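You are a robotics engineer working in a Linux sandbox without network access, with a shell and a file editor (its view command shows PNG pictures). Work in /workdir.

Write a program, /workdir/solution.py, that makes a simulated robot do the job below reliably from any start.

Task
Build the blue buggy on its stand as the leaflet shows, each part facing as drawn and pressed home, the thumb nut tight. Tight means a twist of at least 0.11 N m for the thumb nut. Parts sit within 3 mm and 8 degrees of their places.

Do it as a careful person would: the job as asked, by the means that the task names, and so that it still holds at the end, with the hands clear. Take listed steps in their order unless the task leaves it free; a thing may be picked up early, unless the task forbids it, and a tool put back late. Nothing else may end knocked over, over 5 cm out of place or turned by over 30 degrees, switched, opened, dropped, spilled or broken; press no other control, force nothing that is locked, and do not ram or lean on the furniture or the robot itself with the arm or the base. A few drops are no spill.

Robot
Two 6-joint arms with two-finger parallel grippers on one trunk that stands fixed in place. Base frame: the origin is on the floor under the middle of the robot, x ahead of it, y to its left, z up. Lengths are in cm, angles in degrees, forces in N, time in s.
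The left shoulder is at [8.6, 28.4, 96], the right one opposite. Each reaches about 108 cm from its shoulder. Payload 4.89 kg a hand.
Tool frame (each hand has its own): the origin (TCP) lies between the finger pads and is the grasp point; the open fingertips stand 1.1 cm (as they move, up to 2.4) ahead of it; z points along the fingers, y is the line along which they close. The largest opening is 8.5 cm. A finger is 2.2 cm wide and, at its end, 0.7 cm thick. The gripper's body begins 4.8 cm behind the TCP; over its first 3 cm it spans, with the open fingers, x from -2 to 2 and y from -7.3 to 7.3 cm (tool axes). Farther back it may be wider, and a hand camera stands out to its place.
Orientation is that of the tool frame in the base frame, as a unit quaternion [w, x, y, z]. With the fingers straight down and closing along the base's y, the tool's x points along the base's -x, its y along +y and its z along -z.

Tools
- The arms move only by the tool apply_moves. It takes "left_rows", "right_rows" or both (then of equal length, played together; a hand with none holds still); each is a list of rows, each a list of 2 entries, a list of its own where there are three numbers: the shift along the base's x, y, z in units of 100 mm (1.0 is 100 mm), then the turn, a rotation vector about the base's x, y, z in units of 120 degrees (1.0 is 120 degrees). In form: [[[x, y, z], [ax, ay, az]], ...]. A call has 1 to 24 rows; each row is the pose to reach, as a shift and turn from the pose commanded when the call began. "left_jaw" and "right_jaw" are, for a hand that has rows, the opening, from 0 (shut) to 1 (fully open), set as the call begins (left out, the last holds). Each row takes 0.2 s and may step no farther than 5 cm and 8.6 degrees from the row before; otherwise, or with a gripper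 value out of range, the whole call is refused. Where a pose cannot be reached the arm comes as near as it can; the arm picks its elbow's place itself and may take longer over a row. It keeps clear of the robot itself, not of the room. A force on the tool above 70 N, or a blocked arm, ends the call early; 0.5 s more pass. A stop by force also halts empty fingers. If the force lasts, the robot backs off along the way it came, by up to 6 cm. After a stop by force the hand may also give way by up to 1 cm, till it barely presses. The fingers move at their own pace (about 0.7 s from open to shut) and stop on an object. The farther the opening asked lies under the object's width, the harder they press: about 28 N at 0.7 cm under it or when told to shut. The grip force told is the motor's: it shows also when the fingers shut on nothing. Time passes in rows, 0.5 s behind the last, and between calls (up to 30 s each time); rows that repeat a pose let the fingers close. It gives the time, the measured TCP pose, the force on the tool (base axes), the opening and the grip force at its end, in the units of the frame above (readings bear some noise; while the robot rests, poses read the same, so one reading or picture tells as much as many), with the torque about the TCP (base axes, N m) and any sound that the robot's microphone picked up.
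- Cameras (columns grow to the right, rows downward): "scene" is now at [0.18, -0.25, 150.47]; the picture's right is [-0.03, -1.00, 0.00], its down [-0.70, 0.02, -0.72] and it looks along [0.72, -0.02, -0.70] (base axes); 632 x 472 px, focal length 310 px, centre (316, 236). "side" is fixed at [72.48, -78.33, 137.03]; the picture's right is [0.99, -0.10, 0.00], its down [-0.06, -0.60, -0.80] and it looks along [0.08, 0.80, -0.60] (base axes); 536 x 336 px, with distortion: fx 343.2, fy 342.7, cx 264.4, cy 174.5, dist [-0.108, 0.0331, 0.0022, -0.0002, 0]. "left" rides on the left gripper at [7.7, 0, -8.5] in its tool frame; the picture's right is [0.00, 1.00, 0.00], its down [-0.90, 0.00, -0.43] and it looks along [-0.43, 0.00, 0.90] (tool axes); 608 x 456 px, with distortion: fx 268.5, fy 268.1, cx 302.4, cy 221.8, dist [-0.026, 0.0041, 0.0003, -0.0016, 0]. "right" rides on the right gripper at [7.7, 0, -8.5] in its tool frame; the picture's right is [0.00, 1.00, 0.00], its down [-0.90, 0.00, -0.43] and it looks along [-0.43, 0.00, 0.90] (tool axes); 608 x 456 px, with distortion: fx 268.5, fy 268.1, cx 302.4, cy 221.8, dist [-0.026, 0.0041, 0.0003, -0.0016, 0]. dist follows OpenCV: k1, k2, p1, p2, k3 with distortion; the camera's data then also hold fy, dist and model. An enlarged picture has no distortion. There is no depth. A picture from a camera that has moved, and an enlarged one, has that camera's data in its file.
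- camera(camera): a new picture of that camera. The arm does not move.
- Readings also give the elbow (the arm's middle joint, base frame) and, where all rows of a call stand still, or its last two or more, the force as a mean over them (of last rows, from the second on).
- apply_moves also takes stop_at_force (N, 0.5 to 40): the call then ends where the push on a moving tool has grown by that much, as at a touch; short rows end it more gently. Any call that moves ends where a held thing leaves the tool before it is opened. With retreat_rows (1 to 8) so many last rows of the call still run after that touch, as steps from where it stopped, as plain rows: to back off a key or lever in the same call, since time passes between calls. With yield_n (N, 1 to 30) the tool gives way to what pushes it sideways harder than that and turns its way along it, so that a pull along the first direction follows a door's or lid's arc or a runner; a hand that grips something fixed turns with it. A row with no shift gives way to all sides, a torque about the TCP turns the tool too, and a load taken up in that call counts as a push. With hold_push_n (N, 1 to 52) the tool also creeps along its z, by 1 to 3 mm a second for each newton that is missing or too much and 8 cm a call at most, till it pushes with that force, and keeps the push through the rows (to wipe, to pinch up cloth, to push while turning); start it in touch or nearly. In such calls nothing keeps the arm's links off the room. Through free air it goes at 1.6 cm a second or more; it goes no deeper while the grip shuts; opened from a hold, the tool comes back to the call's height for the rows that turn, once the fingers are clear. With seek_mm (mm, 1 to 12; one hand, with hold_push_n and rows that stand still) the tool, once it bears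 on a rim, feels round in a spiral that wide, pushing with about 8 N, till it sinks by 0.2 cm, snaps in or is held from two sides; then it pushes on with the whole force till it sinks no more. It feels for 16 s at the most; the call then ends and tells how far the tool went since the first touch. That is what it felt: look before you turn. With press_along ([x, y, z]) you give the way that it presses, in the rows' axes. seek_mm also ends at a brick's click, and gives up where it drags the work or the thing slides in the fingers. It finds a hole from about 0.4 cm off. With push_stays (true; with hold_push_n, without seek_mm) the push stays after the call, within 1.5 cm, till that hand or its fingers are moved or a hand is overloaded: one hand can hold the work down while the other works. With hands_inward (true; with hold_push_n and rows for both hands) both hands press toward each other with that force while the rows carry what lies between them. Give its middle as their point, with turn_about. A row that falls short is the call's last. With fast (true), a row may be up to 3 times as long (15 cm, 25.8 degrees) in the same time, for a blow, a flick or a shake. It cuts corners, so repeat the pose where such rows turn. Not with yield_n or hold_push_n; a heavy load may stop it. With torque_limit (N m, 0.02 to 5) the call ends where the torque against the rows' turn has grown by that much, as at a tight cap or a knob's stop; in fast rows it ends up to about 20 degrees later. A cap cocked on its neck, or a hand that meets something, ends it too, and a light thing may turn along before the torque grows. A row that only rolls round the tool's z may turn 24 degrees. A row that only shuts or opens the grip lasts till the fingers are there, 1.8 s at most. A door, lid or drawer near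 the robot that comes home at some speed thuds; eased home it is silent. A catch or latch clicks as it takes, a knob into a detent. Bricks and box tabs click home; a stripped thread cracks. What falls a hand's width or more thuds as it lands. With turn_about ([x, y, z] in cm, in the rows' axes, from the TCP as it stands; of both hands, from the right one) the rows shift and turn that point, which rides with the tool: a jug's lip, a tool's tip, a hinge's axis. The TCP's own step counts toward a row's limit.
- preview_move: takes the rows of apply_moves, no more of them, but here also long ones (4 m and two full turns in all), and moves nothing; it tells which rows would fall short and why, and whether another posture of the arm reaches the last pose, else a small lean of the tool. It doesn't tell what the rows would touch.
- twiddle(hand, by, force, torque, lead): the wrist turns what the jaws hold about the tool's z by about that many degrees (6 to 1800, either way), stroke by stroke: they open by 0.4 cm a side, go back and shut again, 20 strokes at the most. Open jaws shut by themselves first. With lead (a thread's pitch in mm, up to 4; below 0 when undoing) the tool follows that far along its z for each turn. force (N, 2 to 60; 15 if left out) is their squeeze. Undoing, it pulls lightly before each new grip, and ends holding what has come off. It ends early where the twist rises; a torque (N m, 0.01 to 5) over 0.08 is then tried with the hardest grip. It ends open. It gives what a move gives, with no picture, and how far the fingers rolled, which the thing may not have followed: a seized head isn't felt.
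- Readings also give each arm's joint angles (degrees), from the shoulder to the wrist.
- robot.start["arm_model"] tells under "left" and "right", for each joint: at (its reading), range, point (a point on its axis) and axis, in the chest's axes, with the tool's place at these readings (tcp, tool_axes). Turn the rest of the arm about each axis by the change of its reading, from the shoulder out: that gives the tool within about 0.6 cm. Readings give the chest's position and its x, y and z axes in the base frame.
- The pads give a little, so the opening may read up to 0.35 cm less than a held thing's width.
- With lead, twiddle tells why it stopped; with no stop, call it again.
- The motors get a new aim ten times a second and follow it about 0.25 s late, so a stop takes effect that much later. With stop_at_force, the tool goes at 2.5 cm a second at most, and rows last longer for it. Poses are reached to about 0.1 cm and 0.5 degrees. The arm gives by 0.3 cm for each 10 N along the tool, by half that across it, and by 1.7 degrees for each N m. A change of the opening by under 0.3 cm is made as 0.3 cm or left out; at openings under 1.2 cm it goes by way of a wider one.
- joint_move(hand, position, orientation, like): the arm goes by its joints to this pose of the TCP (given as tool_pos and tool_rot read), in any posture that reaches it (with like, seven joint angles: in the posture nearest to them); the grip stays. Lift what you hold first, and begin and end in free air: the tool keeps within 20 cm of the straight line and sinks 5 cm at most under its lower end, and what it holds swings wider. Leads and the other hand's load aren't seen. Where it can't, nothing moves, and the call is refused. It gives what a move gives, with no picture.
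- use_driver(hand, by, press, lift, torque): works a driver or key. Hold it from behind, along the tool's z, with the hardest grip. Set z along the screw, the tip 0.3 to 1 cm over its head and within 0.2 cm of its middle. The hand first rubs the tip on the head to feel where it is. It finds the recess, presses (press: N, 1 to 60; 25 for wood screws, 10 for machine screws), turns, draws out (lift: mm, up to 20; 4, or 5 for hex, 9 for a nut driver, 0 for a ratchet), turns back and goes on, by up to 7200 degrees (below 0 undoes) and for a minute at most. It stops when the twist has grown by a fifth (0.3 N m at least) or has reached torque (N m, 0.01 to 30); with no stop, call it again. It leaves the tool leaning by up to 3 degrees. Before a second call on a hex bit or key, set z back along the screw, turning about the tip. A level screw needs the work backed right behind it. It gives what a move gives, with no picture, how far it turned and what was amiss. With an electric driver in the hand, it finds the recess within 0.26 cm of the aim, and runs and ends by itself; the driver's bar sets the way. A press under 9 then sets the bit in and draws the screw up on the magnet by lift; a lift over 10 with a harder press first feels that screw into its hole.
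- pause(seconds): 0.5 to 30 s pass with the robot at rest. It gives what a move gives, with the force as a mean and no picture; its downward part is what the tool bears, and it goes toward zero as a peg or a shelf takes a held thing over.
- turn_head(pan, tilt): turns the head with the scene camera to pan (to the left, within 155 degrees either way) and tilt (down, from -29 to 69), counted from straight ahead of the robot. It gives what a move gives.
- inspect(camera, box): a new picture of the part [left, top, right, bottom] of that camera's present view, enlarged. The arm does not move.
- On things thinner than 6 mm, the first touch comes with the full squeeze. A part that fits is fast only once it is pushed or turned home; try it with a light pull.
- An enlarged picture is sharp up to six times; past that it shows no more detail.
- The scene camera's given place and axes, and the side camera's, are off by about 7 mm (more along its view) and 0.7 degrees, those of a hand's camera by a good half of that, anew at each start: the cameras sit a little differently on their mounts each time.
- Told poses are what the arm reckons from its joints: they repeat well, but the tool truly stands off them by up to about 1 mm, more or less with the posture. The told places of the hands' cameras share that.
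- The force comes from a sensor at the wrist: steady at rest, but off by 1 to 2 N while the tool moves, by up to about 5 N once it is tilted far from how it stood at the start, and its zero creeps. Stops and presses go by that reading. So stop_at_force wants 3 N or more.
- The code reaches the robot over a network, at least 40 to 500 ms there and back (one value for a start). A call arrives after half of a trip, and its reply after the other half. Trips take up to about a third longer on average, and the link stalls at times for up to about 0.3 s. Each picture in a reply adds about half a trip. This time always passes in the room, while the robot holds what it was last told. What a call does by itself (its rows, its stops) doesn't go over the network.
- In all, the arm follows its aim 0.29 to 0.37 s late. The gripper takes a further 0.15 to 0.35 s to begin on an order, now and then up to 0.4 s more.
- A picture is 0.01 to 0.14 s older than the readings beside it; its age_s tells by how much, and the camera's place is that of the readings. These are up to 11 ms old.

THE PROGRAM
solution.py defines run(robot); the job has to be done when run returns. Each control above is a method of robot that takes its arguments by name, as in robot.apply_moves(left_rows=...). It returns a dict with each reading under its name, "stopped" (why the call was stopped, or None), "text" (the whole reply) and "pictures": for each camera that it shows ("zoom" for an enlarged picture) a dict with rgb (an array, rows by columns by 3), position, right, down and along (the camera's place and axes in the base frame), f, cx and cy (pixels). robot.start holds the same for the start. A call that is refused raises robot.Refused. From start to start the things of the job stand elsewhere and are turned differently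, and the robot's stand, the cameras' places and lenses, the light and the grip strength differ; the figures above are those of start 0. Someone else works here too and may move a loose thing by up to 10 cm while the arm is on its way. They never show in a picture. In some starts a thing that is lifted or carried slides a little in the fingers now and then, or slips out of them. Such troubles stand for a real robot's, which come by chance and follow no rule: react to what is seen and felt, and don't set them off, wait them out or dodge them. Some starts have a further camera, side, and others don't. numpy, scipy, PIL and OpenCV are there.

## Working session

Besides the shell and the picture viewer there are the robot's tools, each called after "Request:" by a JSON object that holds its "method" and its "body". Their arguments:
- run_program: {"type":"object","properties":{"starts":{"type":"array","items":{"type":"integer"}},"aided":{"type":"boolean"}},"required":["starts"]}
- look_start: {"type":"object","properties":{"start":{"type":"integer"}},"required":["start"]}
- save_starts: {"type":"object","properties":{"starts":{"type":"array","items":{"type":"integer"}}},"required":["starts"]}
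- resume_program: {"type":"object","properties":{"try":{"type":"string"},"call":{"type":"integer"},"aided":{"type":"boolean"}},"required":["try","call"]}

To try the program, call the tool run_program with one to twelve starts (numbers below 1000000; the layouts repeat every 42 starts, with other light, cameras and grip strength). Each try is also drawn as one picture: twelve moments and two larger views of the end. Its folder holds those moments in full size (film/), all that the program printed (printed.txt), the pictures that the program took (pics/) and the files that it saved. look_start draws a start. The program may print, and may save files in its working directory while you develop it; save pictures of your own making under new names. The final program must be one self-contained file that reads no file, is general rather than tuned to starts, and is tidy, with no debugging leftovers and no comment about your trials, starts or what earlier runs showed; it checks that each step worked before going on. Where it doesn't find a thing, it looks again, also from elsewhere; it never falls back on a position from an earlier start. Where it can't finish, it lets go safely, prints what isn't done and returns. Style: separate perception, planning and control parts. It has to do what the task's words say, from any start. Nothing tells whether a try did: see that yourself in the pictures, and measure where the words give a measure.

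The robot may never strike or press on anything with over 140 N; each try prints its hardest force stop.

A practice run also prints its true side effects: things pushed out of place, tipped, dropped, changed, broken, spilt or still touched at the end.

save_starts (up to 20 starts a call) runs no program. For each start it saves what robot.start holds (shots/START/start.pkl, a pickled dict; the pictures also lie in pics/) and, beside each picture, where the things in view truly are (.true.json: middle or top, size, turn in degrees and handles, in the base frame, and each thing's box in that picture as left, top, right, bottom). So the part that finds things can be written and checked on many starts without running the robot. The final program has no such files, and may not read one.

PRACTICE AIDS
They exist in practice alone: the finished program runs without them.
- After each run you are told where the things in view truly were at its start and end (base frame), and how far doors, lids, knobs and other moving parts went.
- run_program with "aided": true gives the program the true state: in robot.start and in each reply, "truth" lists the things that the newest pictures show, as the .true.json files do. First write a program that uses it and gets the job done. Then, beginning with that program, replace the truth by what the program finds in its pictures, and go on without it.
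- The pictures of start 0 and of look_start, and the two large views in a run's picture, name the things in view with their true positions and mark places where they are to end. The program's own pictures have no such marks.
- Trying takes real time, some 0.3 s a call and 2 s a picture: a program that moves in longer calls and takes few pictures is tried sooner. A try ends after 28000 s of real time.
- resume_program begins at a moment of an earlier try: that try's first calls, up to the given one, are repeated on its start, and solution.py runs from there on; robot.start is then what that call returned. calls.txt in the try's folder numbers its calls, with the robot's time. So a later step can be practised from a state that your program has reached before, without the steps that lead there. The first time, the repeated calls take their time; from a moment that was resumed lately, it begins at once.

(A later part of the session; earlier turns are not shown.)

```bash
cd /workdir && ls -la . src dev runs && wc -l src/*.py && cat src/00_head.py src/05_geometry.py
```

```text
.:
total 11840
drwxr-xr-x  8 agent agent    4096 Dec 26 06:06 .
drwxr-xr-x 22 root  root     4096 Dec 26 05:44 ..
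drwxr-xr-x  3 agent agent    4096 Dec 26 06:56 dev
drwxr-xr-x  2 agent agent    4096 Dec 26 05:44 pics
drwxr-xr-x 19 agent agent    4096 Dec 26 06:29 runs
drwxr-xr-x 30 agent agent    4096 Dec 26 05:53 shots
-rw-r--r--  1 agent agent    7496 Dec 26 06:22 solution.py
drwxr-xr-x  2 agent agent    4096 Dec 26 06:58 src
drwxr-xr-x  3 agent agent    4096 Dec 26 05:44 start0
-rw-r--r--  1 agent agent     533 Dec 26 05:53 stats.py
-rw-r--r--  1 agent agent 3278733 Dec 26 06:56 v.png
-rw-r--r--  1 agent agent 3184099 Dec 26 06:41 v1.png
-rw-r--r--  1 agent agent 3172634 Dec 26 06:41 v2.png
-rw-r--r--  1 agent agent 2437078 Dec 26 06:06 v3.png

dev:
total 212
drwxr-xr-x 3 agent agent  4096 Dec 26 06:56 .
drwxr-xr-x 8 agent agent  4096 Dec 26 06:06 ..
-rw-r--r-- 1 agent agent   787 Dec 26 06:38 cal_009_start0.pkl
-rw-r--r-- 1 agent agent   787 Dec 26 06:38 cal_010_start15.pkl
-rw-r--r-- 1 agent agent   787 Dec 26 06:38 cal_010_start22.pkl
-rw-r--r-- 1 agent agent   787 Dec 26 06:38 cal_010_start6.pkl
-rw-r--r-- 1 agent agent   787 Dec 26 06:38 cal_010_start9.pkl
-rw-r--r-- 1 agent agent   658 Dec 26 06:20 d1.py
-rw-r--r-- 1 agent agent   115 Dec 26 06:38 d2.py
-rw-r--r-- 1 agent agent  1079 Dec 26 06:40 d3.py
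-rw-r--r-- 1 agent agent   649 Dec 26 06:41 d4.py
-rw-r--r-- 1 agent agent   932 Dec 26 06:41 d5.py
-rw-r--r-- 1 agent agent  1459 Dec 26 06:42 d6.py
-rw-r--r-- 1 agent agent  3250 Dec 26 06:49 d7.py
-rw-r--r-- 1 agent agent  2131 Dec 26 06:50 d8.py
-rw-r--r-- 1 agent agent  1025 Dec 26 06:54 d9.py
-rw-r--r-- 1 agent agent   176 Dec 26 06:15 d_right.npy
-rw-r--r-- 1 agent agent  2664 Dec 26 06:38 data.py
-rw-r--r-- 1 agent agent  2643 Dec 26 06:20 dims.py
-rw-r--r-- 1 agent agent   415 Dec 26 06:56 e1.py
-rw-r--r-- 1 agent agent   256 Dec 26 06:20 e_right.npy
-rw-r--r-- 1 agent agent   643 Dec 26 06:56 env.py
-rw-r--r-- 1 agent agent   422 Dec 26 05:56 k0.py
-rw-r--r-- 1 agent agent   788 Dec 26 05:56 k1.py
-rw-r--r-- 1 agent agent  2365 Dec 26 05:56 kin0.py
-rw-r--r-- 1 agent agent  3369 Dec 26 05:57 lib0.py
-rw-r--r-- 1 agent agent  8683 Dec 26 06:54 models0.py
-rw-r--r-- 1 agent agent   416 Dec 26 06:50 p_battery.json
-rw-r--r-- 1 agent agent  1561 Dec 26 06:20 p_chassis.json
-rw-r--r-- 1 agent agent    98 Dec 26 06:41 p_clamp.json
-rw-r--r-- 1 agent agent   626 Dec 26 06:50 p_controller.json
-rw-r--r-- 1 agent agent   418 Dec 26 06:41 p_lamp.json
-rw-r--r-- 1 agent agent   784 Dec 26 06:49 p_lcard.json
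-rw-r--r-- 1 agent agent   471 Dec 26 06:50 p_motor.json
-rw-r--r-- 1 agent agent   132 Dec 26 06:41 p_nut.json
-rw-r--r-- 1 agent agent   631 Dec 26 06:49 p_rcard.json
-rw-r--r-- 1 agent agent   285 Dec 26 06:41 p_receiver.json
-rw-r--r-- 1 agent agent   395 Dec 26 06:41 p_sensor.json
-rw-r--r-- 1 agent agent   558 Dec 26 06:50 p_shield.json
-rw-r--r-- 1 agent agent   343 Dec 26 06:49 p_stand.json
-rw-r--r-- 1 agent agent   228 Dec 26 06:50 p_wheel.json
-rw-r--r-- 1 agent agent   794 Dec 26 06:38 paints0.py
-rw-r--r-- 1 agent agent 13847 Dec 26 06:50 poses.pkl
-rw-r--r-- 1 agent agent   984 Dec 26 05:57 sheet.py
drwxr-xr-x 2 agent agent  4096 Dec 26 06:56 src_old
-rw-r--r-- 1 agent agent  1233 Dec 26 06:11 t1.py
-rw-r--r-- 1 agent agent  1762 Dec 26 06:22 t2.py
-rw-r--r-- 1 agent agent  2686 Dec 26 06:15 tri.py

runs:
total 76
drwxr-xr-x 19 agent agent 4096 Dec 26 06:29 .
drwxr-xr-x  8 agent agent 4096 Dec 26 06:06 ..
drwxr-xr-x  4 agent agent 4096 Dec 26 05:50 002_start0
drwxr-xr-x  4 agent agent 4096 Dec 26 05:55 004_start0
drwxr-xr-x  4 agent agent 4096 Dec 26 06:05 005_start4
drwxr-xr-x  4 agent agent 4096 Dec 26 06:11 006_start10
drwxr-xr-x  4 agent agent 4096 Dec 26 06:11 006_start21
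drwxr-xr-x  4 agent agent 4096 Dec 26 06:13 007_start4
drwxr-xr-x  4 agent agent 4096 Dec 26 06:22 008_start0
drwxr-xr-x  4 agent agent 4096 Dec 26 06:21 008_start15
drwxr-xr-x  4 agent agent 4096 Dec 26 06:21 008_start22
drwxr-xr-x  4 agent agent 4096 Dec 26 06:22 008_start24
drwxr-xr-x  4 agent agent 4096 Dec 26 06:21 008_start6
drwxr-xr-x  4 agent agent 4096 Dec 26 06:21 008_start9
drwxr-xr-x  4 agent agent 4096 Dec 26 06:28 009_start0
drwxr-xr-x  4 agent agent 4096 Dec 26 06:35 010_start15
drwxr-xr-x  4 agent agent 4096 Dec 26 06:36 010_start22
drwxr-xr-x  4 agent agent 4096 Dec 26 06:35 010_start6
drwxr-xr-x  4 agent agent 4096 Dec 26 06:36 010_start9

src:
total 80
drwxr-xr-x 2 agent agent  4096 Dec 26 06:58 .
drwxr-xr-x 8 agent agent  4096 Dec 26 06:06 ..
-rw-r--r-- 1 agent agent   534 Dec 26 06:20 00_head.py
-rw-r--r-- 1 agent agent 11407 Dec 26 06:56 05_geometry.py
-rw-r--r-- 1 agent agent 16300 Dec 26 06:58 10_kit.py
-rw-r--r-- 1 agent agent  7781 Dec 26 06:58 20_views.py
-rw-r--r-- 1 agent agent 10332 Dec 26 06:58 22_search.py
-rw-r--r-- 1 agent agent  9634 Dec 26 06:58 24_world.py
-rw-r--r-- 1 agent agent  7609 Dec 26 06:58 30_kinematics.py
   17 src/00_head.py
  272 src/05_geometry.py
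  356 src/10_kit.py
  171 src/20_views.py
  195 src/22_search.py
  199 src/24_world.py
  140 src/30_kinematics.py
 1350 total
"""Builds the blue buggy on its stand.

The file has six parts: geometry, the kit, perception, planning, control and the job.
Lengths are in cm, angles in degrees, forces in N. A pose is a 4 x 4 matrix.
"""
import itertools
from dataclasses import dataclass, field
from functools import lru_cache

import cv2
import numpy as np
from numpy.lib.stride_tricks import sliding_window_view
from scipy import ndimage
from scipy.optimize import least_squares
from scipy.spatial import ConvexHull
from scipy.spatial.transform import Rotation


# ======================================================================================
# Geometry
# ======================================================================================

X, Y, Z = np.eye(3)


def norm(v):
    return np.linalg.norm(v, axis=-1)


def dot(a, b):
    return (a * b).sum(-1)


def unit(v):
    v = np.asarray(v, float)
    return v / np.maximum(norm(v), 1e-12)[..., None]


def turn(axis, degrees):
    """The matrix that turns about a unit axis; a stack of them for an array of angles."""
    x, y, z = axis
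    cross = np.array([[0, -z, y], [z, 0, -x], [-y, x, 0]])
    radians = np.radians(degrees)[..., None, None]
    return np.eye(3) + np.sin(radians) * cross + (1 - np.cos(radians)) * (cross @ cross)


def rotvec(rot):
    return Rotation.from_matrix(rot).as_rotvec(degrees=True)


def from_rotvec(vector):
    return turn(unit(vector), norm(vector))


def angle(a, b):
    return np.degrees(np.arccos(np.clip(dot(unit(a), unit(b)), -1, 1)))


def shortest_turn(a, b):
    """The least rotation that takes direction a to direction b."""
    axis = np.cross(a, b)
    if norm(axis) < 1e-9:
        axis = np.cross(a, X if abs(unit(a)[0]) < 0.9 else Y)
    return turn(unit(axis), angle(a, b))


def swing(axis, a, b):
    """The angle about the axis from a to b."""
    return np.degrees(np.arctan2(np.cross(a, b) @ axis, dot(a, b) - (a @ axis) * (b @ axis)))


def rotate(rot, vector):
    return (rot @ np.asarray(vector)[..., None])[..., 0]


def pose(position=(0, 0, 0), rot=np.eye(3)):
    out = np.zeros(np.broadcast_shapes(np.shape(position)[:-1], np.shape(rot)[:-2]) + (4, 4))
    out[..., :3, :3], out[..., :3, 3], out[..., 3, 3] = rot, position, 1
    return out


def inverse(p):
    back = np.swapaxes(p[..., :3, :3], -1, -2)
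    return pose(-rotate(back, p[..., :3, 3]), back)


def apply(p, points):
    """The points carried by a pose; for a stack of poses, one set of points for each."""
    origin = p[:3, 3] if p.ndim == 2 else p[:, None, :3, 3]
    return np.asarray(points) @ np.swapaxes(p[..., :3, :3], -1, -2) + origin


def shifted(p, shift):
    return pose(p[..., :3, 3] + shift, p[..., :3, :3])


def squared(axes):
    """The rotation nearest to three roughly square axes."""
    u, _, v = np.linalg.svd(np.transpose(axes))
    return u @ v


def grid(*ticks):
    return np.stack(np.meshgrid(*ticks, indexing='ij'), -1).reshape(-1, len(ticks))


def twisted(p, twist):
    """The pose moved by a shift and turned about its own origin (radians, outer axes)."""
    return pose(p[:3, 3] + twist[:3], from_rotvec(np.degrees(twist[3:])) @ p[:3, :3])


def twist_between(a, b):
    return np.r_[b[:3, 3] - a[:3, 3], np.radians(rotvec(b[:3, :3] @ a[:3, :3].T))]


def apart(a, b):
    """Distance and angle between two poses."""
    twist = twist_between(a, b)
    return norm(twist[:3]), np.degrees(norm(twist[3:]))


def sphere_points(count):
    k = np.arange(count) + 0.5
    z, around = 1 - 2 * k / count, k * np.pi * (3 - 5 ** 0.5)
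    return np.c_[np.sqrt(1 - z * z) * np.cos(around), np.sqrt(1 - z * z) * np.sin(around), z]


@dataclass
class Solid:
    """A convex piece: the hull of its corners, grown by the radius of its rounded edges."""
    corners: np.ndarray
    paint: str
    rounding: float = 0.0


def box(xs, ys, zs, paint, rounding=0.0):
    spans = [(min(s) + rounding, max(s) - rounding) for s in (xs, ys, zs)]
    return Solid(grid(*spans).astype(float), paint, rounding)


def about(middle, half):
    return middle - half, middle + half


def disc(axis, centre, radius, span, paint, sides=20):
    return lathe(axis, centre, [(radius, place) for place in span], paint, sides)


def lathe(axis, centre, profile, paint, sides=20):
    """A solid of revolution about axis 0, 1 or 2; the profile lists (radius, place)."""
    around = np.arange(sides) * 2 * np.pi / sides
    ring = np.c_[np.cos(around), np.sin(around)] * (1 + 3.3 / sides ** 2)
    rings = [np.insert(centre + radius * ring, axis, place, axis=1) for radius, place in profile]
    return Solid(np.concatenate(rings), paint)


def walls(xs, ys, zs, thickness, paint):
    """Four walls whose outside spans xs and ys."""
    (x0, x1), (y0, y1) = sorted(xs), sorted(ys)
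    return [box((x0, x1), (y0, y0 + thickness), zs, paint),
            box((x0, x1), (y1 - thickness, y1), zs, paint),
            box((x0, x0 + thickness), (y0 + thickness, y1 - thickness), zs, paint),
            box((x1 - thickness, x1), (y0 + thickness, y1 - thickness), zs, paint)]


def decal(face, outward=1):
    """The span of a printed mark through the face that it lies on."""
    return face - 0.06 * outward, face + 0.004 * outward


class Shape:
    """A union of solids, sampled along its edges and over its skin."""

    CREASE = np.cos(np.radians(24))

    def __init__(self, solids, spacing=0.1):
        self.solids, self.spacing = solids, spacing
        self.paints = np.array([PAINTS.index(s.paint) for s in solids])
        self.roundings = np.array([s.rounding for s in solids])
        self.corners = np.concatenate([s.corners for s in solids])
        self.hulls = [ConvexHull(s.corners) for s in solids]
        planes = [h.equations[np.unique(h.equations.round(5), axis=0, return_index=True)[1]]
                  - [0, 0, 0, s.rounding] for h, s in zip(self.hulls, solids)]
        self.solid_planes, self.planes = planes, np.concatenate(planes)
        self.first_plane = np.cumsum([0] + [len(p) for p in planes[:-1]])
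        self._sample_edges()
        self._sample_skin()
        grow = np.repeat(self.roundings, [len(s.corners) for s in solids])[:, None]
        outer = np.concatenate([self.corners + grow * d for d in (X, Y, Z, -X, -Y, -Z)])
        self.outline = outer[ConvexHull(outer).vertices]
        self.middle = (self.outline.min(0) + self.outline.max(0)) / 2
        self.radius = norm(self.outline - self.middle).max()

    def depths(self, points):
        """How far each point lies inside each solid."""
        heights = points @ self.planes[:, :3].T + self.planes[:, 3]
        return -np.maximum.reduceat(heights, self.first_plane, axis=1)

    def _paint_at(self, points, own):
        """The paint of another solid that holds each point, or -1."""
        inside = self.depths(points) > 0
        inside[np.arange(len(points)), own] = False
        return np.where(inside.any(1), self.paints[inside.argmax(1)], -1)

    def _sample_edges(self):
        rows, first = [], 0
        for own, hull in enumerate(self.hulls):
            for face, side in itertools.product(range(len(hull.simplices)), range(3)):
                other = hull.neighbors[face, side]
                a, b = hull.equations[face, :3], hull.equations[other, :3]
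                if other < face or a @ b > 0.99999:
                    continue
                ends = np.delete(hull.simplices[face], side)
                length = norm(hull.points[ends[1]] - hull.points[ends[0]])
                count = int(length / self.spacing + (0.5 if length < 0.08 else 1))
                rows += [(*(ends + first), (k + 0.5) / count, own, *a, *b) for k in range(count)]
            first += len(hull.points)
        rows = np.array(rows)
        ends, along, own = rows[:, :2].astype(int), rows[:, 2:3], rows[:, 3].astype(int)
        a, b = rows[:, 4:7], rows[:, 7:]
        points = self.corners[ends[:, 0]] * (1 - along) + self.corners[ends[:, 1]] * along
        grow = self.roundings[own][:, None]
        beyond = self._paint_at(points + unit(a + b) * (grow + 0.028), own)
        beside = [self._paint_at(points + p * grow + 0.028 * unit(p - q), own)
                  for p, q in ((a, b), (b, a))]
        buried = (beyond >= 0) & (beside[0] >= 0) & (beside[1] >= 0)
        seam = (beyond < 0) & ((beside[0] == self.paints[own]) | (beside[1] == self.paints[own]))
        keep = np.random.default_rng(0).permutation(np.flatnonzero(~buried & ~seam))
        self.edge_ends, self.edge_along = ends[keep], along[keep]
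        self.edge_points, self.edge_solid = points[keep], own[keep]
        self.edge_faces = a[keep], b[keep]
        self.edge_ways = unit(np.cross(a, b))[keep]
        self.edge_border = (np.maximum(*beside) >= 0)[keep]
        self.edge_sharp = (dot(a, b) < self.CREASE)[keep] & (grow[keep, 0] < 0.09)

    def _sample_skin(self):
        chance, rows = np.random.default_rng(1), []
        for own, hull in enumerate(self.hulls):
            triangles = hull.points[hull.simplices]
            areas = norm(np.cross(triangles[:, 1] - triangles[:, 0],
                                  triangles[:, 2] - triangles[:, 0])) / 2
            count = int(areas.sum() / (2 * self.spacing) ** 2) + 1
            picks = chance.choice(len(areas), count, p=areas / areas.sum())
            points = np.einsum('nk,nkd->nd', chance.dirichlet((1, 1, 1), count), triangles[picks])
            normals = hull.equations[picks, :3]
            rows.append(np.c_[points + normals * self.roundings[own], normals, [own] * count])
        rows = chance.permutation(np.concatenate(rows))
        rows = rows[self._paint_at(rows[:, :3] + 0.002 * rows[:, 3:6], rows[:, 6].astype(int)) < 0]
        self.skin_points, self.skin_normals = rows[:, :3], rows[:, 3:6]
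        self.skin_solid = rows[:, 6].astype(int)

    def hides(self, points, eye, own=None):
        """Which points the shape hides from the eye; a point's own solid doesn't count."""
        normals = self.planes[:, :3].astype(np.float32)
        heights = points.astype(np.float32) @ normals.T + (self.planes[:, 3] + 0.012).astype('f')
        slopes = (eye - points).astype(np.float32) @ normals.T + np.float32(1e-9)
        crossing = -heights / slopes
        enter = np.maximum.reduceat(np.where(slopes < 0, crossing, 0), self.first_plane, axis=1)
        leave = np.minimum.reduceat(np.where(slopes > 0, crossing, 1), self.first_plane, axis=1)
        hit = np.maximum(enter, 0) < leave
        if own is not None:
            hit[np.arange(len(points)), own] = False
        return hit.any(1)

    def contour(self, eye, most=500):
        """The edge samples seen from the eye: indices, places, sideways normals, weights."""
        a, b = self.edge_faces
        rays = unit(eye - self.edge_points)
        facing_a, facing_b = dot(rays, a) > 0, dot(rays, b) > 0
        rim = facing_a != facing_b
        across = np.cross(rays, self.edge_ways)
        drawn = (rim | (facing_a & self.edge_sharp)) & (norm(across) > 0.3)
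        seen = np.flatnonzero(drawn)[:2 * most]
        outward, across = unit(a + b)[seen], unit(across[seen])
        across *= np.where(dot(across, outward) < 0, -1, 1)[:, None]
        points = self.edge_points[seen] + self.roundings[self.edge_solid[seen]][:, None] * \
            np.where(rim[seen, None], across, outward)
        free = np.flatnonzero(~self.hides(points, eye, self.edge_solid[seen]))[:most]
        seen = seen[free]
        weights = np.where(rim[seen] | self.edge_border[seen], 1.0, 0.5)
        return seen, points[free], across[free], weights

    def skin(self, eye, most=300):
        """The skin samples seen from the eye, and their paints."""
        facing = dot(unit(eye - self.skin_points), self.skin_normals)
        seen = np.flatnonzero(facing > 0.25)[:2 * most]
        seen = seen[~self.hides(self.skin_points[seen], eye, self.skin_solid[seen])][:most]
        return self.skin_points[seen], self.paints[self.skin_solid[seen]]
```

```bash
cd /workdir && cat src/10_kit.py
```

```text
# ======================================================================================
# The kit: what its parts look like, how they can be held, and where they belong
# ======================================================================================
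# Each part is drawn as it sits on the buggy: x to the rear, y to the robot's left, z up.

# Hue, chroma and log brightness against the bare table, and the spread of each.
PAINT_COLOURS = {
    'table': (0, 0.0, -0.08, 0.012, 0.012, 0.2),
    'card': (53, 0.153, -0.32, 0.017, 0.011, 0.3),
    'pink': (20, 0.135, -0.3, 0.025, 0.018, 0.45),
    'black': (0, 0.0, -1.2, 0.04, 0.03, 0.35),
    'white': (48, 0.02, 0.36, 0.02, 0.013, 0.18),
    'silver': (60, 0.03, -0.3, 0.3, 0.3, 3.0),
    'red': (30, 0.47, -0.6, 0.11, 0.025, 0.38),
    'orange': (49, 0.35, -0.45, 0.045, 0.018, 0.45),
    'yellow': (70, 0.34, -0.35, 0.05, 0.025, 0.45),
    'gold': (62, 0.27, -0.6, 0.09, 0.03, 0.4),
    'green': (166, 0.19, -0.65, 0.08, 0.028, 0.3),
    'teal': (-149, 0.2, -0.45, 0.06, 0.018, 0.33),
    'blue': (-114, 0.25, -0.4, 0.06, 0.025, 0.3),
}
PAINTS = list(PAINT_COLOURS)
SIDES = {'right': -1, 'left': 1}
BOTH = (-1, 1)
STAND_HEIGHT = 4.7
CARD_THICKNESS = 0.6


def pin_row(x, count, zs):
    return [box(about(x, 0.032), about(0.254 * (k - (count - 1) / 2), 0.032), zs, 'gold')
            for k in range(count)]


def pole_marks(x, y, arm, stroke, face):
    """A minus at y and a plus opposite it."""
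    return [solid for s in BOTH for solid in (
        box(about(x, stroke), about(s * y, arm), decal(face), 'white'),
        box((x + s * stroke, x + s * arm), about(-y, stroke), decal(face), 'white'))]


def chassis_solids():
    plate = [(x, s * y, z) for x, y in ((-10, 3.8), (-9.3, 5), (10, 5)) for s in BOTH
             for z in (0, -0.3)]
    solids = [Solid(np.array(plate, float), 'blue')]
    for s in BOTH:
        solids += walls((-0.585, 6.385), (s * 2.525, s * 4.978), (0, 0.68), 0.23, 'black')
        solids += walls(about(-8.5, 0.565), about(s * 3.8, 0.565), (0, 1), 0.24, 'black')
        for centre in ((-4.6, s * 2.45), (-2.8, s * 2.45)):
            solids += [disc(2, centre, 0.3, (0, 0.8), 'white', 16),
                       lathe(2, centre, [(0.145, 0.8), (0.145, 1.13), (0.07, 1.3)], 'white', 16)]
    return solids + walls(about(8.3, 1.223), about(0, 3.078), (0, 1.18), 0.23, 'black') + [
        box(about(8.3, 1.11), (-3.1, -2.88), (0, 1.21), 'red'),
        box(about(-8.5, 0.155), about(0, 0.54), (0, 0.85), 'black'),
        box(about(0.5, 0.155), about(0, 0.795), (0.3, 1.14), 'black'),
        box(about(0.5, 0.45), about(0, 0.99), (0, 0.3), 'black'),
        box(about(3.9, 0.49), about(0, 0.49), (0, 2.88), 'black'),
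        lathe(2, (3.9, 0), [(0.25, 2.88), (0.25, 3.84), (0.15, 4)], 'silver', 16),
        box((-4.19, -3.21), (3.17, 4.64), decal(0), 'white'),
        *[box(about(8.3, 0.35), about(y, 0.2), decal(0), 'gold') for y in (-0.8, 0, 0.8)],
        *pole_marks(8.3, 3.8, 0.37, 0.1, 0)]


def stand_solids():
    solids = [box((-9.5, 10.9), about(0, 6.2), (-STAND_HEIGHT, -4), 'black'),
              box((-9.2, -7.4), about(0, 1.5), (-4, -0.3), 'card'),
              box((10.06, 10.7), about(0, 3), (-4, 0.3), 'card')]
    for x, s in itertools.product((-4.3, 9.1), BOTH):
        solids += [box(about(x, 0.8), (s * 3, s * 5.8), (-4, -0.3), 'card'),
                   box(about(x, 0.8), (s * 5.07, s * 5.8), (-0.3, 0.3), 'card')]
    return solids


def card_solids(side):
    def block(x, y, half_x, half_y, top):
        return box(about(x, half_x), about(y, half_y), (CARD_THICKNESS, top), 'pink')

    solids = [box((-11.5, 11.5), (-10, 10), (0, CARD_THICKNESS), 'card'),
              block(-8.2, -side * 6.8, 0.69, 0.69, 1.7),
              *walls((3.35, 10.45), (side * 3.98, side * 6.52), (CARD_THICKNESS, 1.05), 0.25, 'pink'),
              *walls((4.6, 9.4), (-side * 2.98, -side * 6.02), (CARD_THICKNESS, 1.15), 0.35, 'pink')]
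    if side < 0:
        return solids + [block(-0.8, -5.2, 2.15, 2.28, 1.7), block(-8.2, -6.4, 0.5, 1.1, 1.7)]
    return solids + [block(-0.8, 5, 1.6, 2.27, 1.7), block(-1.3, -4.5, 0.4, 1.9, 2.2),
                     block(-0.6, -4.5, 0.3, 0.88, 1.7), block(-8.2, 0.5, 1.48, 0.48, 1.38),
                     block(-8.2, 6.5, 1.48, 0.48, 1.38)]


def motor_solids():
    """The right motor, about its shaft; turned over, it is the left one."""
    return [box((-2.61, 1.09), about(0, 0.95), about(0, 1.1), 'yellow', 0.14),
            box((-4.81, -2.61), about(0, 0.745), about(0, 1.015), 'silver', 0.5),
            box((-5.03, -2.61), about(0, 0.82), about(0, 0.29), 'white', 0.05),
            box((-5.31, -4.82), about(0, 0.753), about(0, 1.005), 'black', 0.2),
            lathe(1, (0, 0), [(0.268, -0.95), (0.268, -2.12), (0.158, -2.257)], 'white', 16)]


def clamp_solids():
    return [solid for s in BOTH for solid in (
        box(about(0, 1), (s * 0.545, s * 4.7), about(0, 0.395), 'white'),
        box((s * 0.545, s), about(0, 0.545), about(0, 0.395), 'white'))]


def nut_solids():
    return [disc(2, (0, 0), 1.18, (-0.5, 0.5), 'red', 24), disc(2, (0, 0), 0.69, (-1, -0.5), 'red'),
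            disc(2, (0, 0), 0.27, decal(0.5), 'black', 16),
            disc(2, (0, 0), 0.27, decal(-1, -1), 'black', 16)]


def wheel_solids():
    """The right wheel, with its spokes toward -y."""
    lip = [(2.08, 0.66), (2.793, 0.66), (2.793, 0.78), (2.58, 1.08), (2.08, 1.08)]
    lip = lathe(1, (0, 0), lip, 'black', 32).corners.reshape(5, 32, 3)
    return [lathe(1, (0, 0), [(2.58, -1.08), (2.795, -0.78), (2.795, 0.68)], 'black', 32),
            disc(1, (0, 0), 2.125, decal(-1.08, -1), 'yellow', 32),
            disc(1, (0, 0), 1.85, decal(-1.085, -1), 'gold', 32),
            disc(1, (0, 0), 2.13, (0.58, 0.945), 'yellow', 32),
            disc(1, (0, 0), 0.595, (0.945, 1.095), 'yellow', 16),
            disc(1, (0, 0), 0.27, decal(1.095), 'gold', 12),
            *[Solid(lip[:, [k - 1, k]].reshape(-1, 3), 'black') for k in range(32)]]


def controller_solids():
    return [box(about(0, 2.105), about(0, 2.805), (-0.16, 0), 'green'),
            box(about(-1.905, 0.14), about(0, 1.58), (0, 0.9), 'black'),
            box(about(1.905, 0.14), about(0, 2.08), (0, 0.9), 'black'),
            box(about(0, 0.485), (1.63, 3), (0, 0.67), 'silver'),
            box(about(0, 0.31), (-1.68, 0.875), (0, 0.58), 'black'),
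            disc(2, (1.06, 1), 0.22, (0, 0.54), 'black', 12),
            *[disc(2, centre, 0.16, decal(0), 'black', 12)
              for centre in grid((-0.9, 0.9), (-2.45, 2.45))]]


def shield_solids():
    solids = [box(about(0, 2.1), about(0, 2.6), (-0.16, 0), 'red'),
              box(about(0, 1.095), (-0.42, 1.62), (0, 1.085), 'black'),
              box(about(0, 1.25), (-2.37, -1.73), (0, 0.69), 'blue'),
              box(about(0, 1.25), (-2.37, -1.84), (0.69, 0.98), 'blue'),
              *[disc(2, (x, -1.07), 0.22, (0, 0.705), 'black', 12) for x in BOTH]]
    for x, pins in ((-1.905, 12), (1.905, 16)):
        solids += [box(about(x, 0.125), about(0, 0.127 * pins), (-0.41, -0.16), 'black'),
                   box(about(x, 0.032), about(0, 0.127 * pins - 0.095), (-1.01, -0.41), 'gold')]
    return solids


def battery_solids():
    return [box(about(0, 0.952), about(0, 2.785), about(0, 1.39), 'orange', 0.2),
            box(about(0, 0.96), (-2.81, -2.5), (0.13, 1.41), 'red', 0.12),
            *[box(decal(s * 0.952, s), about(0, 2.205), about(0, 0.805), 'white') for s in BOTH],
            *[box(about(0, 0.35), about(y, 0.2), decal(-1.39, -1), 'gold') for y in (-0.8, 0, 0.8)],
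            *pole_marks(0, 2, 0.29, 0.085, 1.39)]


def receiver_solids():
    return [box(about(0, 0.69), about(0, 1.29), about(0, 0.745), 'black', 0.08),
            box(about(0, 0.12), about(0, 0.765), (-1, -0.745), 'black'),
            box(about(0, 0.555), (-1.1, 0.665), decal(0.745), 'white'),
            box(about(0, 0.555), (0.665, 1.1), decal(0.745), 'orange'),
            *pin_row(0, 6, (-1.6, -1))]


def sensor_solids():
    solids = [box(about(0, 0.08), about(0, 2.25), about(0, 1.045), 'teal'),
              box((0.08, 0.275), about(0, 1.7), about(0, 0.695), 'black'),
              box(about(0, 0.125), about(0, 0.505), (-1.3, -1.045), 'black'),
              *pin_row(0, 4, (-1.9, -1.3))]
    for centre in ((-1.3, 0), (1.3, 0)):
        solids += [disc(0, centre, 0.795, (-1.19, -0.08), 'silver'),
                   disc(0, centre, 0.645, decal(-1.19, -1), 'black')]
    return solids


def lamp_solids():
    return [lathe(0, (0, 0), [(0.795, -0.7), (0.8, 0.3), (0.6, 0.9)], 'white'),
            lathe(0, (0, 0), [(0.67, -0.7), (0.5, -0.83)], 'yellow'),
            box(about(0.095, 0.545), about(0, 0.54), (-1.25, -0.76), 'white', 0.03),
            box(about(0.095, 0.293), about(0, 0.293), (-2.05, -1.25), 'white')]


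@dataclass
class Pinch:
    """Two faces for the pads: those of a block that lie across one of its axes."""
    axis: int
    spans: tuple
    cost: float = 0.0


@dataclass(eq=False)
class Kind:
    """A sort of part.

    It is told from afar by its key paint. It lies still with one of its rests turned upward.
    It may turn about its axle, or by one of its turns, and look and fit the same.
    A finger presses it home at its press points.
    """
    shape: Shape
    key_paint: str
    pinches: list
    rests: list
    press_points: list
    axle: np.ndarray = None
    turns: tuple = (np.eye(3),)

    def twins(self, where, step=30):
        """The poses that are as good as this one; about an axle, the first has its x level."""
        if self.axle is None:
            return where @ pose(rot=np.array(self.turns))
        level = np.cross(self.axle, where[2, :3])
        first = swing(self.axle, X, level if norm(level) > 0.1 else where[1, :3])
        return where @ pose(rot=turn(self.axle, first + np.arange(0, 360, step)))

    def nearest_twin(self, where, goal):
        """The twin of a pose that is least turned from the goal."""
        return max(self.twins(where, 1), key=lambda twin: np.sum(twin[:3, :3] * goal[:3, :3]))


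MOTOR = Kind(
    Shape(motor_solids()), 'yellow',
    [Pinch(1, ((-2.5, -0.6), about(0, 0.95), about(0, 0.95))),
     Pinch(2, ((-2.5, -0.3), about(0, 0.8), about(0, 1.1)), 1),
     Pinch(0, ((-5.31, 1.09), about(0, 0.55), about(0, 0.8)), 3)],
    [Z, -Z, -Y], [(-1.7, 0, 0)])
CLAMP = Kind(
    Shape(clamp_solids()), 'white',
    [Pinch(0, (about(0, 1), about(0, 1.1), about(0, 0.35))),
     Pinch(2, (about(0, 0.95), (1, 3.2), about(0, 0.395)), 3)],
    [Z], [(0, -2.6, 0), (0, 2.6, 0)], turns=(np.eye(3), turn(X, 180), turn(Y, 180), turn(Z, 180)))
NUT = Kind(
    Shape(nut_solids()), 'red',
    [Pinch(0, (about(0, 1.19), (0, 0), about(0, 0.45)))],
    [Z, -Z, Y], [], axle=Z)
WHEEL = Kind(
    Shape(wheel_solids(), 0.13), 'yellow',
    [Pinch(0, (about(0, 2.8), about(0, 0.75), (0, 0))),
     Pinch(1, (about(0, 1), about(0, 1.08), (1.2, 2.4)), 4)],
    [-Y, Y], [(0, 0, 0)], axle=Y)
CONTROLLER = Kind(
    Shape(controller_solids()), 'green',
    [Pinch(0, (about(0, 2.105), about(0, 1.1), (-0.16, 0))),
     Pinch(1, (about(0, 0.48), (-2.805, 3), (-0.16, 0.1)), 3)],
    [Z], [(0, -0.9, 0), (0, 2.2, 0)])
SHIELD = Kind(
    Shape(shield_solids()), 'red',
    [Pinch(0, (about(0, 2.1), about(0, 1.1), (-0.16, 0)), 1),
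     Pinch(1, (about(0, 1.1), about(0, 2.6), (-0.16, 0)), 1),
     Pinch(0, (about(0, 1.095), (-0.4, 1.6), (0.15, 1.05)), 1),
     Pinch(1, (about(0, 1), (-2.37, 1.62), (0.15, 0.95)))],
    [Z], [(0, 0.3, 0)])
BATTERY = Kind(
    Shape(battery_solids()), 'orange',
    [Pinch(0, (about(0, 0.952), about(0, 1.1), about(0, 1.2))),
     Pinch(1, (about(0, 0.75), about(0, 2.8), about(0, 1.2)), 0.5),
     Pinch(2, (about(0, 0.75), about(0, 1.1), about(0, 1.39)))],
    [Z, X, -X, -Z], [(0, 0, 0)])
RECEIVER = Kind(
    Shape(receiver_solids(), 0.08), 'black',
    [Pinch(0, (about(0, 0.69), about(0, 1.2), about(0, 0.67))),
     Pinch(1, (about(0, 0.6), about(0, 1.29), about(0, 0.67))),
     Pinch(2, ((0, 0), about(0, 0.63), (-1.6, 0.745)), 4)],
    [X, -X, Y, -Y, -Z], [(0, 0, 0)])
SENSOR = Kind(
    Shape(sensor_solids(), 0.08), 'teal',
    [Pinch(1, (about(0, 0.08), about(0, 2.25), about(0, 1))),
     Pinch(0, ((-1.19, 0.275), about(0, 1), about(0, 0.6)), 0.5),
     Pinch(2, ((0, 0), about(0, 0.38), (-1.9, 1.045)), 6)],
    [X, -X], [(0, 0, 0)])
LAMP = Kind(
    Shape(lamp_solids(), 0.08), 'white',
    [Pinch(0, ((-0.83, 0.9), about(0, 0.4), about(0, 0.4))),
     Pinch(1, ((-0.65, 0.3), about(0, 0.8), (0, 0)), 1),
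     Pinch(2, ((-0.2, 0.3), (0, 0), (-2.05, 0.8)), 3)],
    [unit((0, 1, 0.2)), unit((0, -1, 0.2)), -X, X], [(0.1, 0, 0)])

CHASSIS = Shape(chassis_solids(), 0.12)
STAND = Shape(stand_solids(), 0.4)
CARDS = {side: Shape(card_solids(sign), 0.3) for side, sign in SIDES.items()}


@dataclass(eq=False)
class Slot:
    """A place on the chassis, and the part for it.

    The part goes in along the way, for the depth, under the push (N). It comes with the card
    on one side, in a holder at a known pose on that card, or loose.
    """
    name: str
    kind: Kind
    place: np.ndarray
    depth: float
    push: float
    side: str
    holder: np.ndarray = None
    way: np.ndarray = field(default_factory=lambda: -Z)


OVER = turn(X, 180)
SLOTS = [
    Slot('right motor', MOTOR, pose((5.01, -3.75, 1.1)), 0.68, 12, 'right', pose((9, -5.25, 1.7))),
    Slot('left motor', MOTOR, pose((5.01, 3.75, 1.1), OVER), 0.68, 12, 'left',
         pose((9, 5.25, 1.7), OVER)),
    Slot('motor clamp', CLAMP, pose((3.9, 0, 2.6)), 1.8, 8, 'left', pose((-8.2, 3.5, 1.8))),
    Slot('thumb nut', NUT, pose((3.9, 0, 4)), 1.0, 6, 'right'),
    Slot('right wheel', WHEEL, pose((5.01, -6.2, 1.1)), 0.95, 25, 'right', pose((7, 4.5, 3.4)), Y),
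    Slot('left wheel', WHEEL, pose((5.01, 6.2, 1.1), OVER), 0.95, 25, 'left',
         pose((7, -4.5, 3.4), OVER), -Y),
    Slot('controller', CONTROLLER, pose((-3.7, 0, 0.96)), 0.5, 20, 'left', pose((-0.8, 5, 1.86))),
    Slot('driver shield', SHIELD, pose((-3.7, 0, 2.25)), 0.6, 25, 'right'),
    Slot('battery pack', BATTERY, pose((8.3, 0, 1.4)), 1.2, 20, 'right'),
    Slot('receiver', RECEIVER, pose((0.5, 0, 2.14)), 0.6, 15, 'right'),
    Slot('distance sensor', SENSOR, pose((-8.5, 0, 2.15)), 0.6, 15, 'left'),
    Slot('right lamp', LAMP, pose((-8.595, -3.8, 2.25)), 0.8, 15, 'right'),
    Slot('left lamp', LAMP, pose((-8.595, 3.8, 2.25)), 0.8, 15, 'left'),
]


# The gripper, in the tool frame.
FULL_OPENING = 8.5
PAD_HALF_WIDTH, PAD_LENGTH = 1.1, 3.75
DOWN = np.diag([-1.0, 1.0, -1.0])


def fingertip(gap):
    """How far the fingertips stand ahead of the tool's centre at this opening."""
    return np.sqrt(5.75 ** 2 - (gap / 2 - 0.55) ** 2) - 3.3


def finger_solids(gap, sweep=0.0):
    """The pads and their backings, with the room that they sweep in opening a little."""
    tip, inner, outer = fingertip(gap), gap / 2, gap / 2 + sweep
    outline = [(0.8, tip), (1.02, tip - 0.08), (1.1, tip - 0.3), (1.1, tip - PAD_LENGTH)]
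    return [solid for s in BOTH for solid in (
        Solid(np.array([(t * x, s * y, z) for x, z in outline for t in BOTH
                        for y in (inner, outer + 0.75)]), 'black'),
        box(about(0, 0.8), (s * (inner + 0.7), s * (outer + 1.35)), (tip - PAD_LENGTH, tip - 0.5),
            'black'))]


def hand_solids(gap):
    """The linkage, the body with its fittings, and the camera."""
    tip, half = fingertip(gap), gap / 2
    linkage = [(1.35, half + 0.05, tip - 3.75), (1.35, half + 1.4, tip - 3.5),
               (1.2, half + 3.1, tip - 4.3), (1.2, 6.3 + 0.25 * half, -7.2 - 0.5 * half),
               (1.95, half * 0.7 + 1.6, tip - 6), (1.95, 4, -10), (1.95, 0.6, -7)]
    return [Solid(np.array([(t * x, s * y, z) for x, y, z in linkage for t in BOTH]), 'black')
            for s in BOTH] + [
        box(about(0, 1.95), about(0, 4.2), (-10.5, -4.8), 'black'),
        disc(2, (0, 0), 4, (-21, -10.2), 'black', 12),
        box((-5.4, -3), about(0, 1.6), (-12.3, -8.8), 'black'),
        box((-4.7, -3), about(0, 0.7), (-18.5, -17.1), 'black'),
        box((3.5, 9.7), about(0, 1.55), (-12.4, -8.7), 'black')]


@lru_cache(64)
def gripper_shape(gap):
    """What a hand's own camera sees of it."""
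    return Shape(finger_solids(gap) + hand_solids(gap)[:3], 1.0)
```

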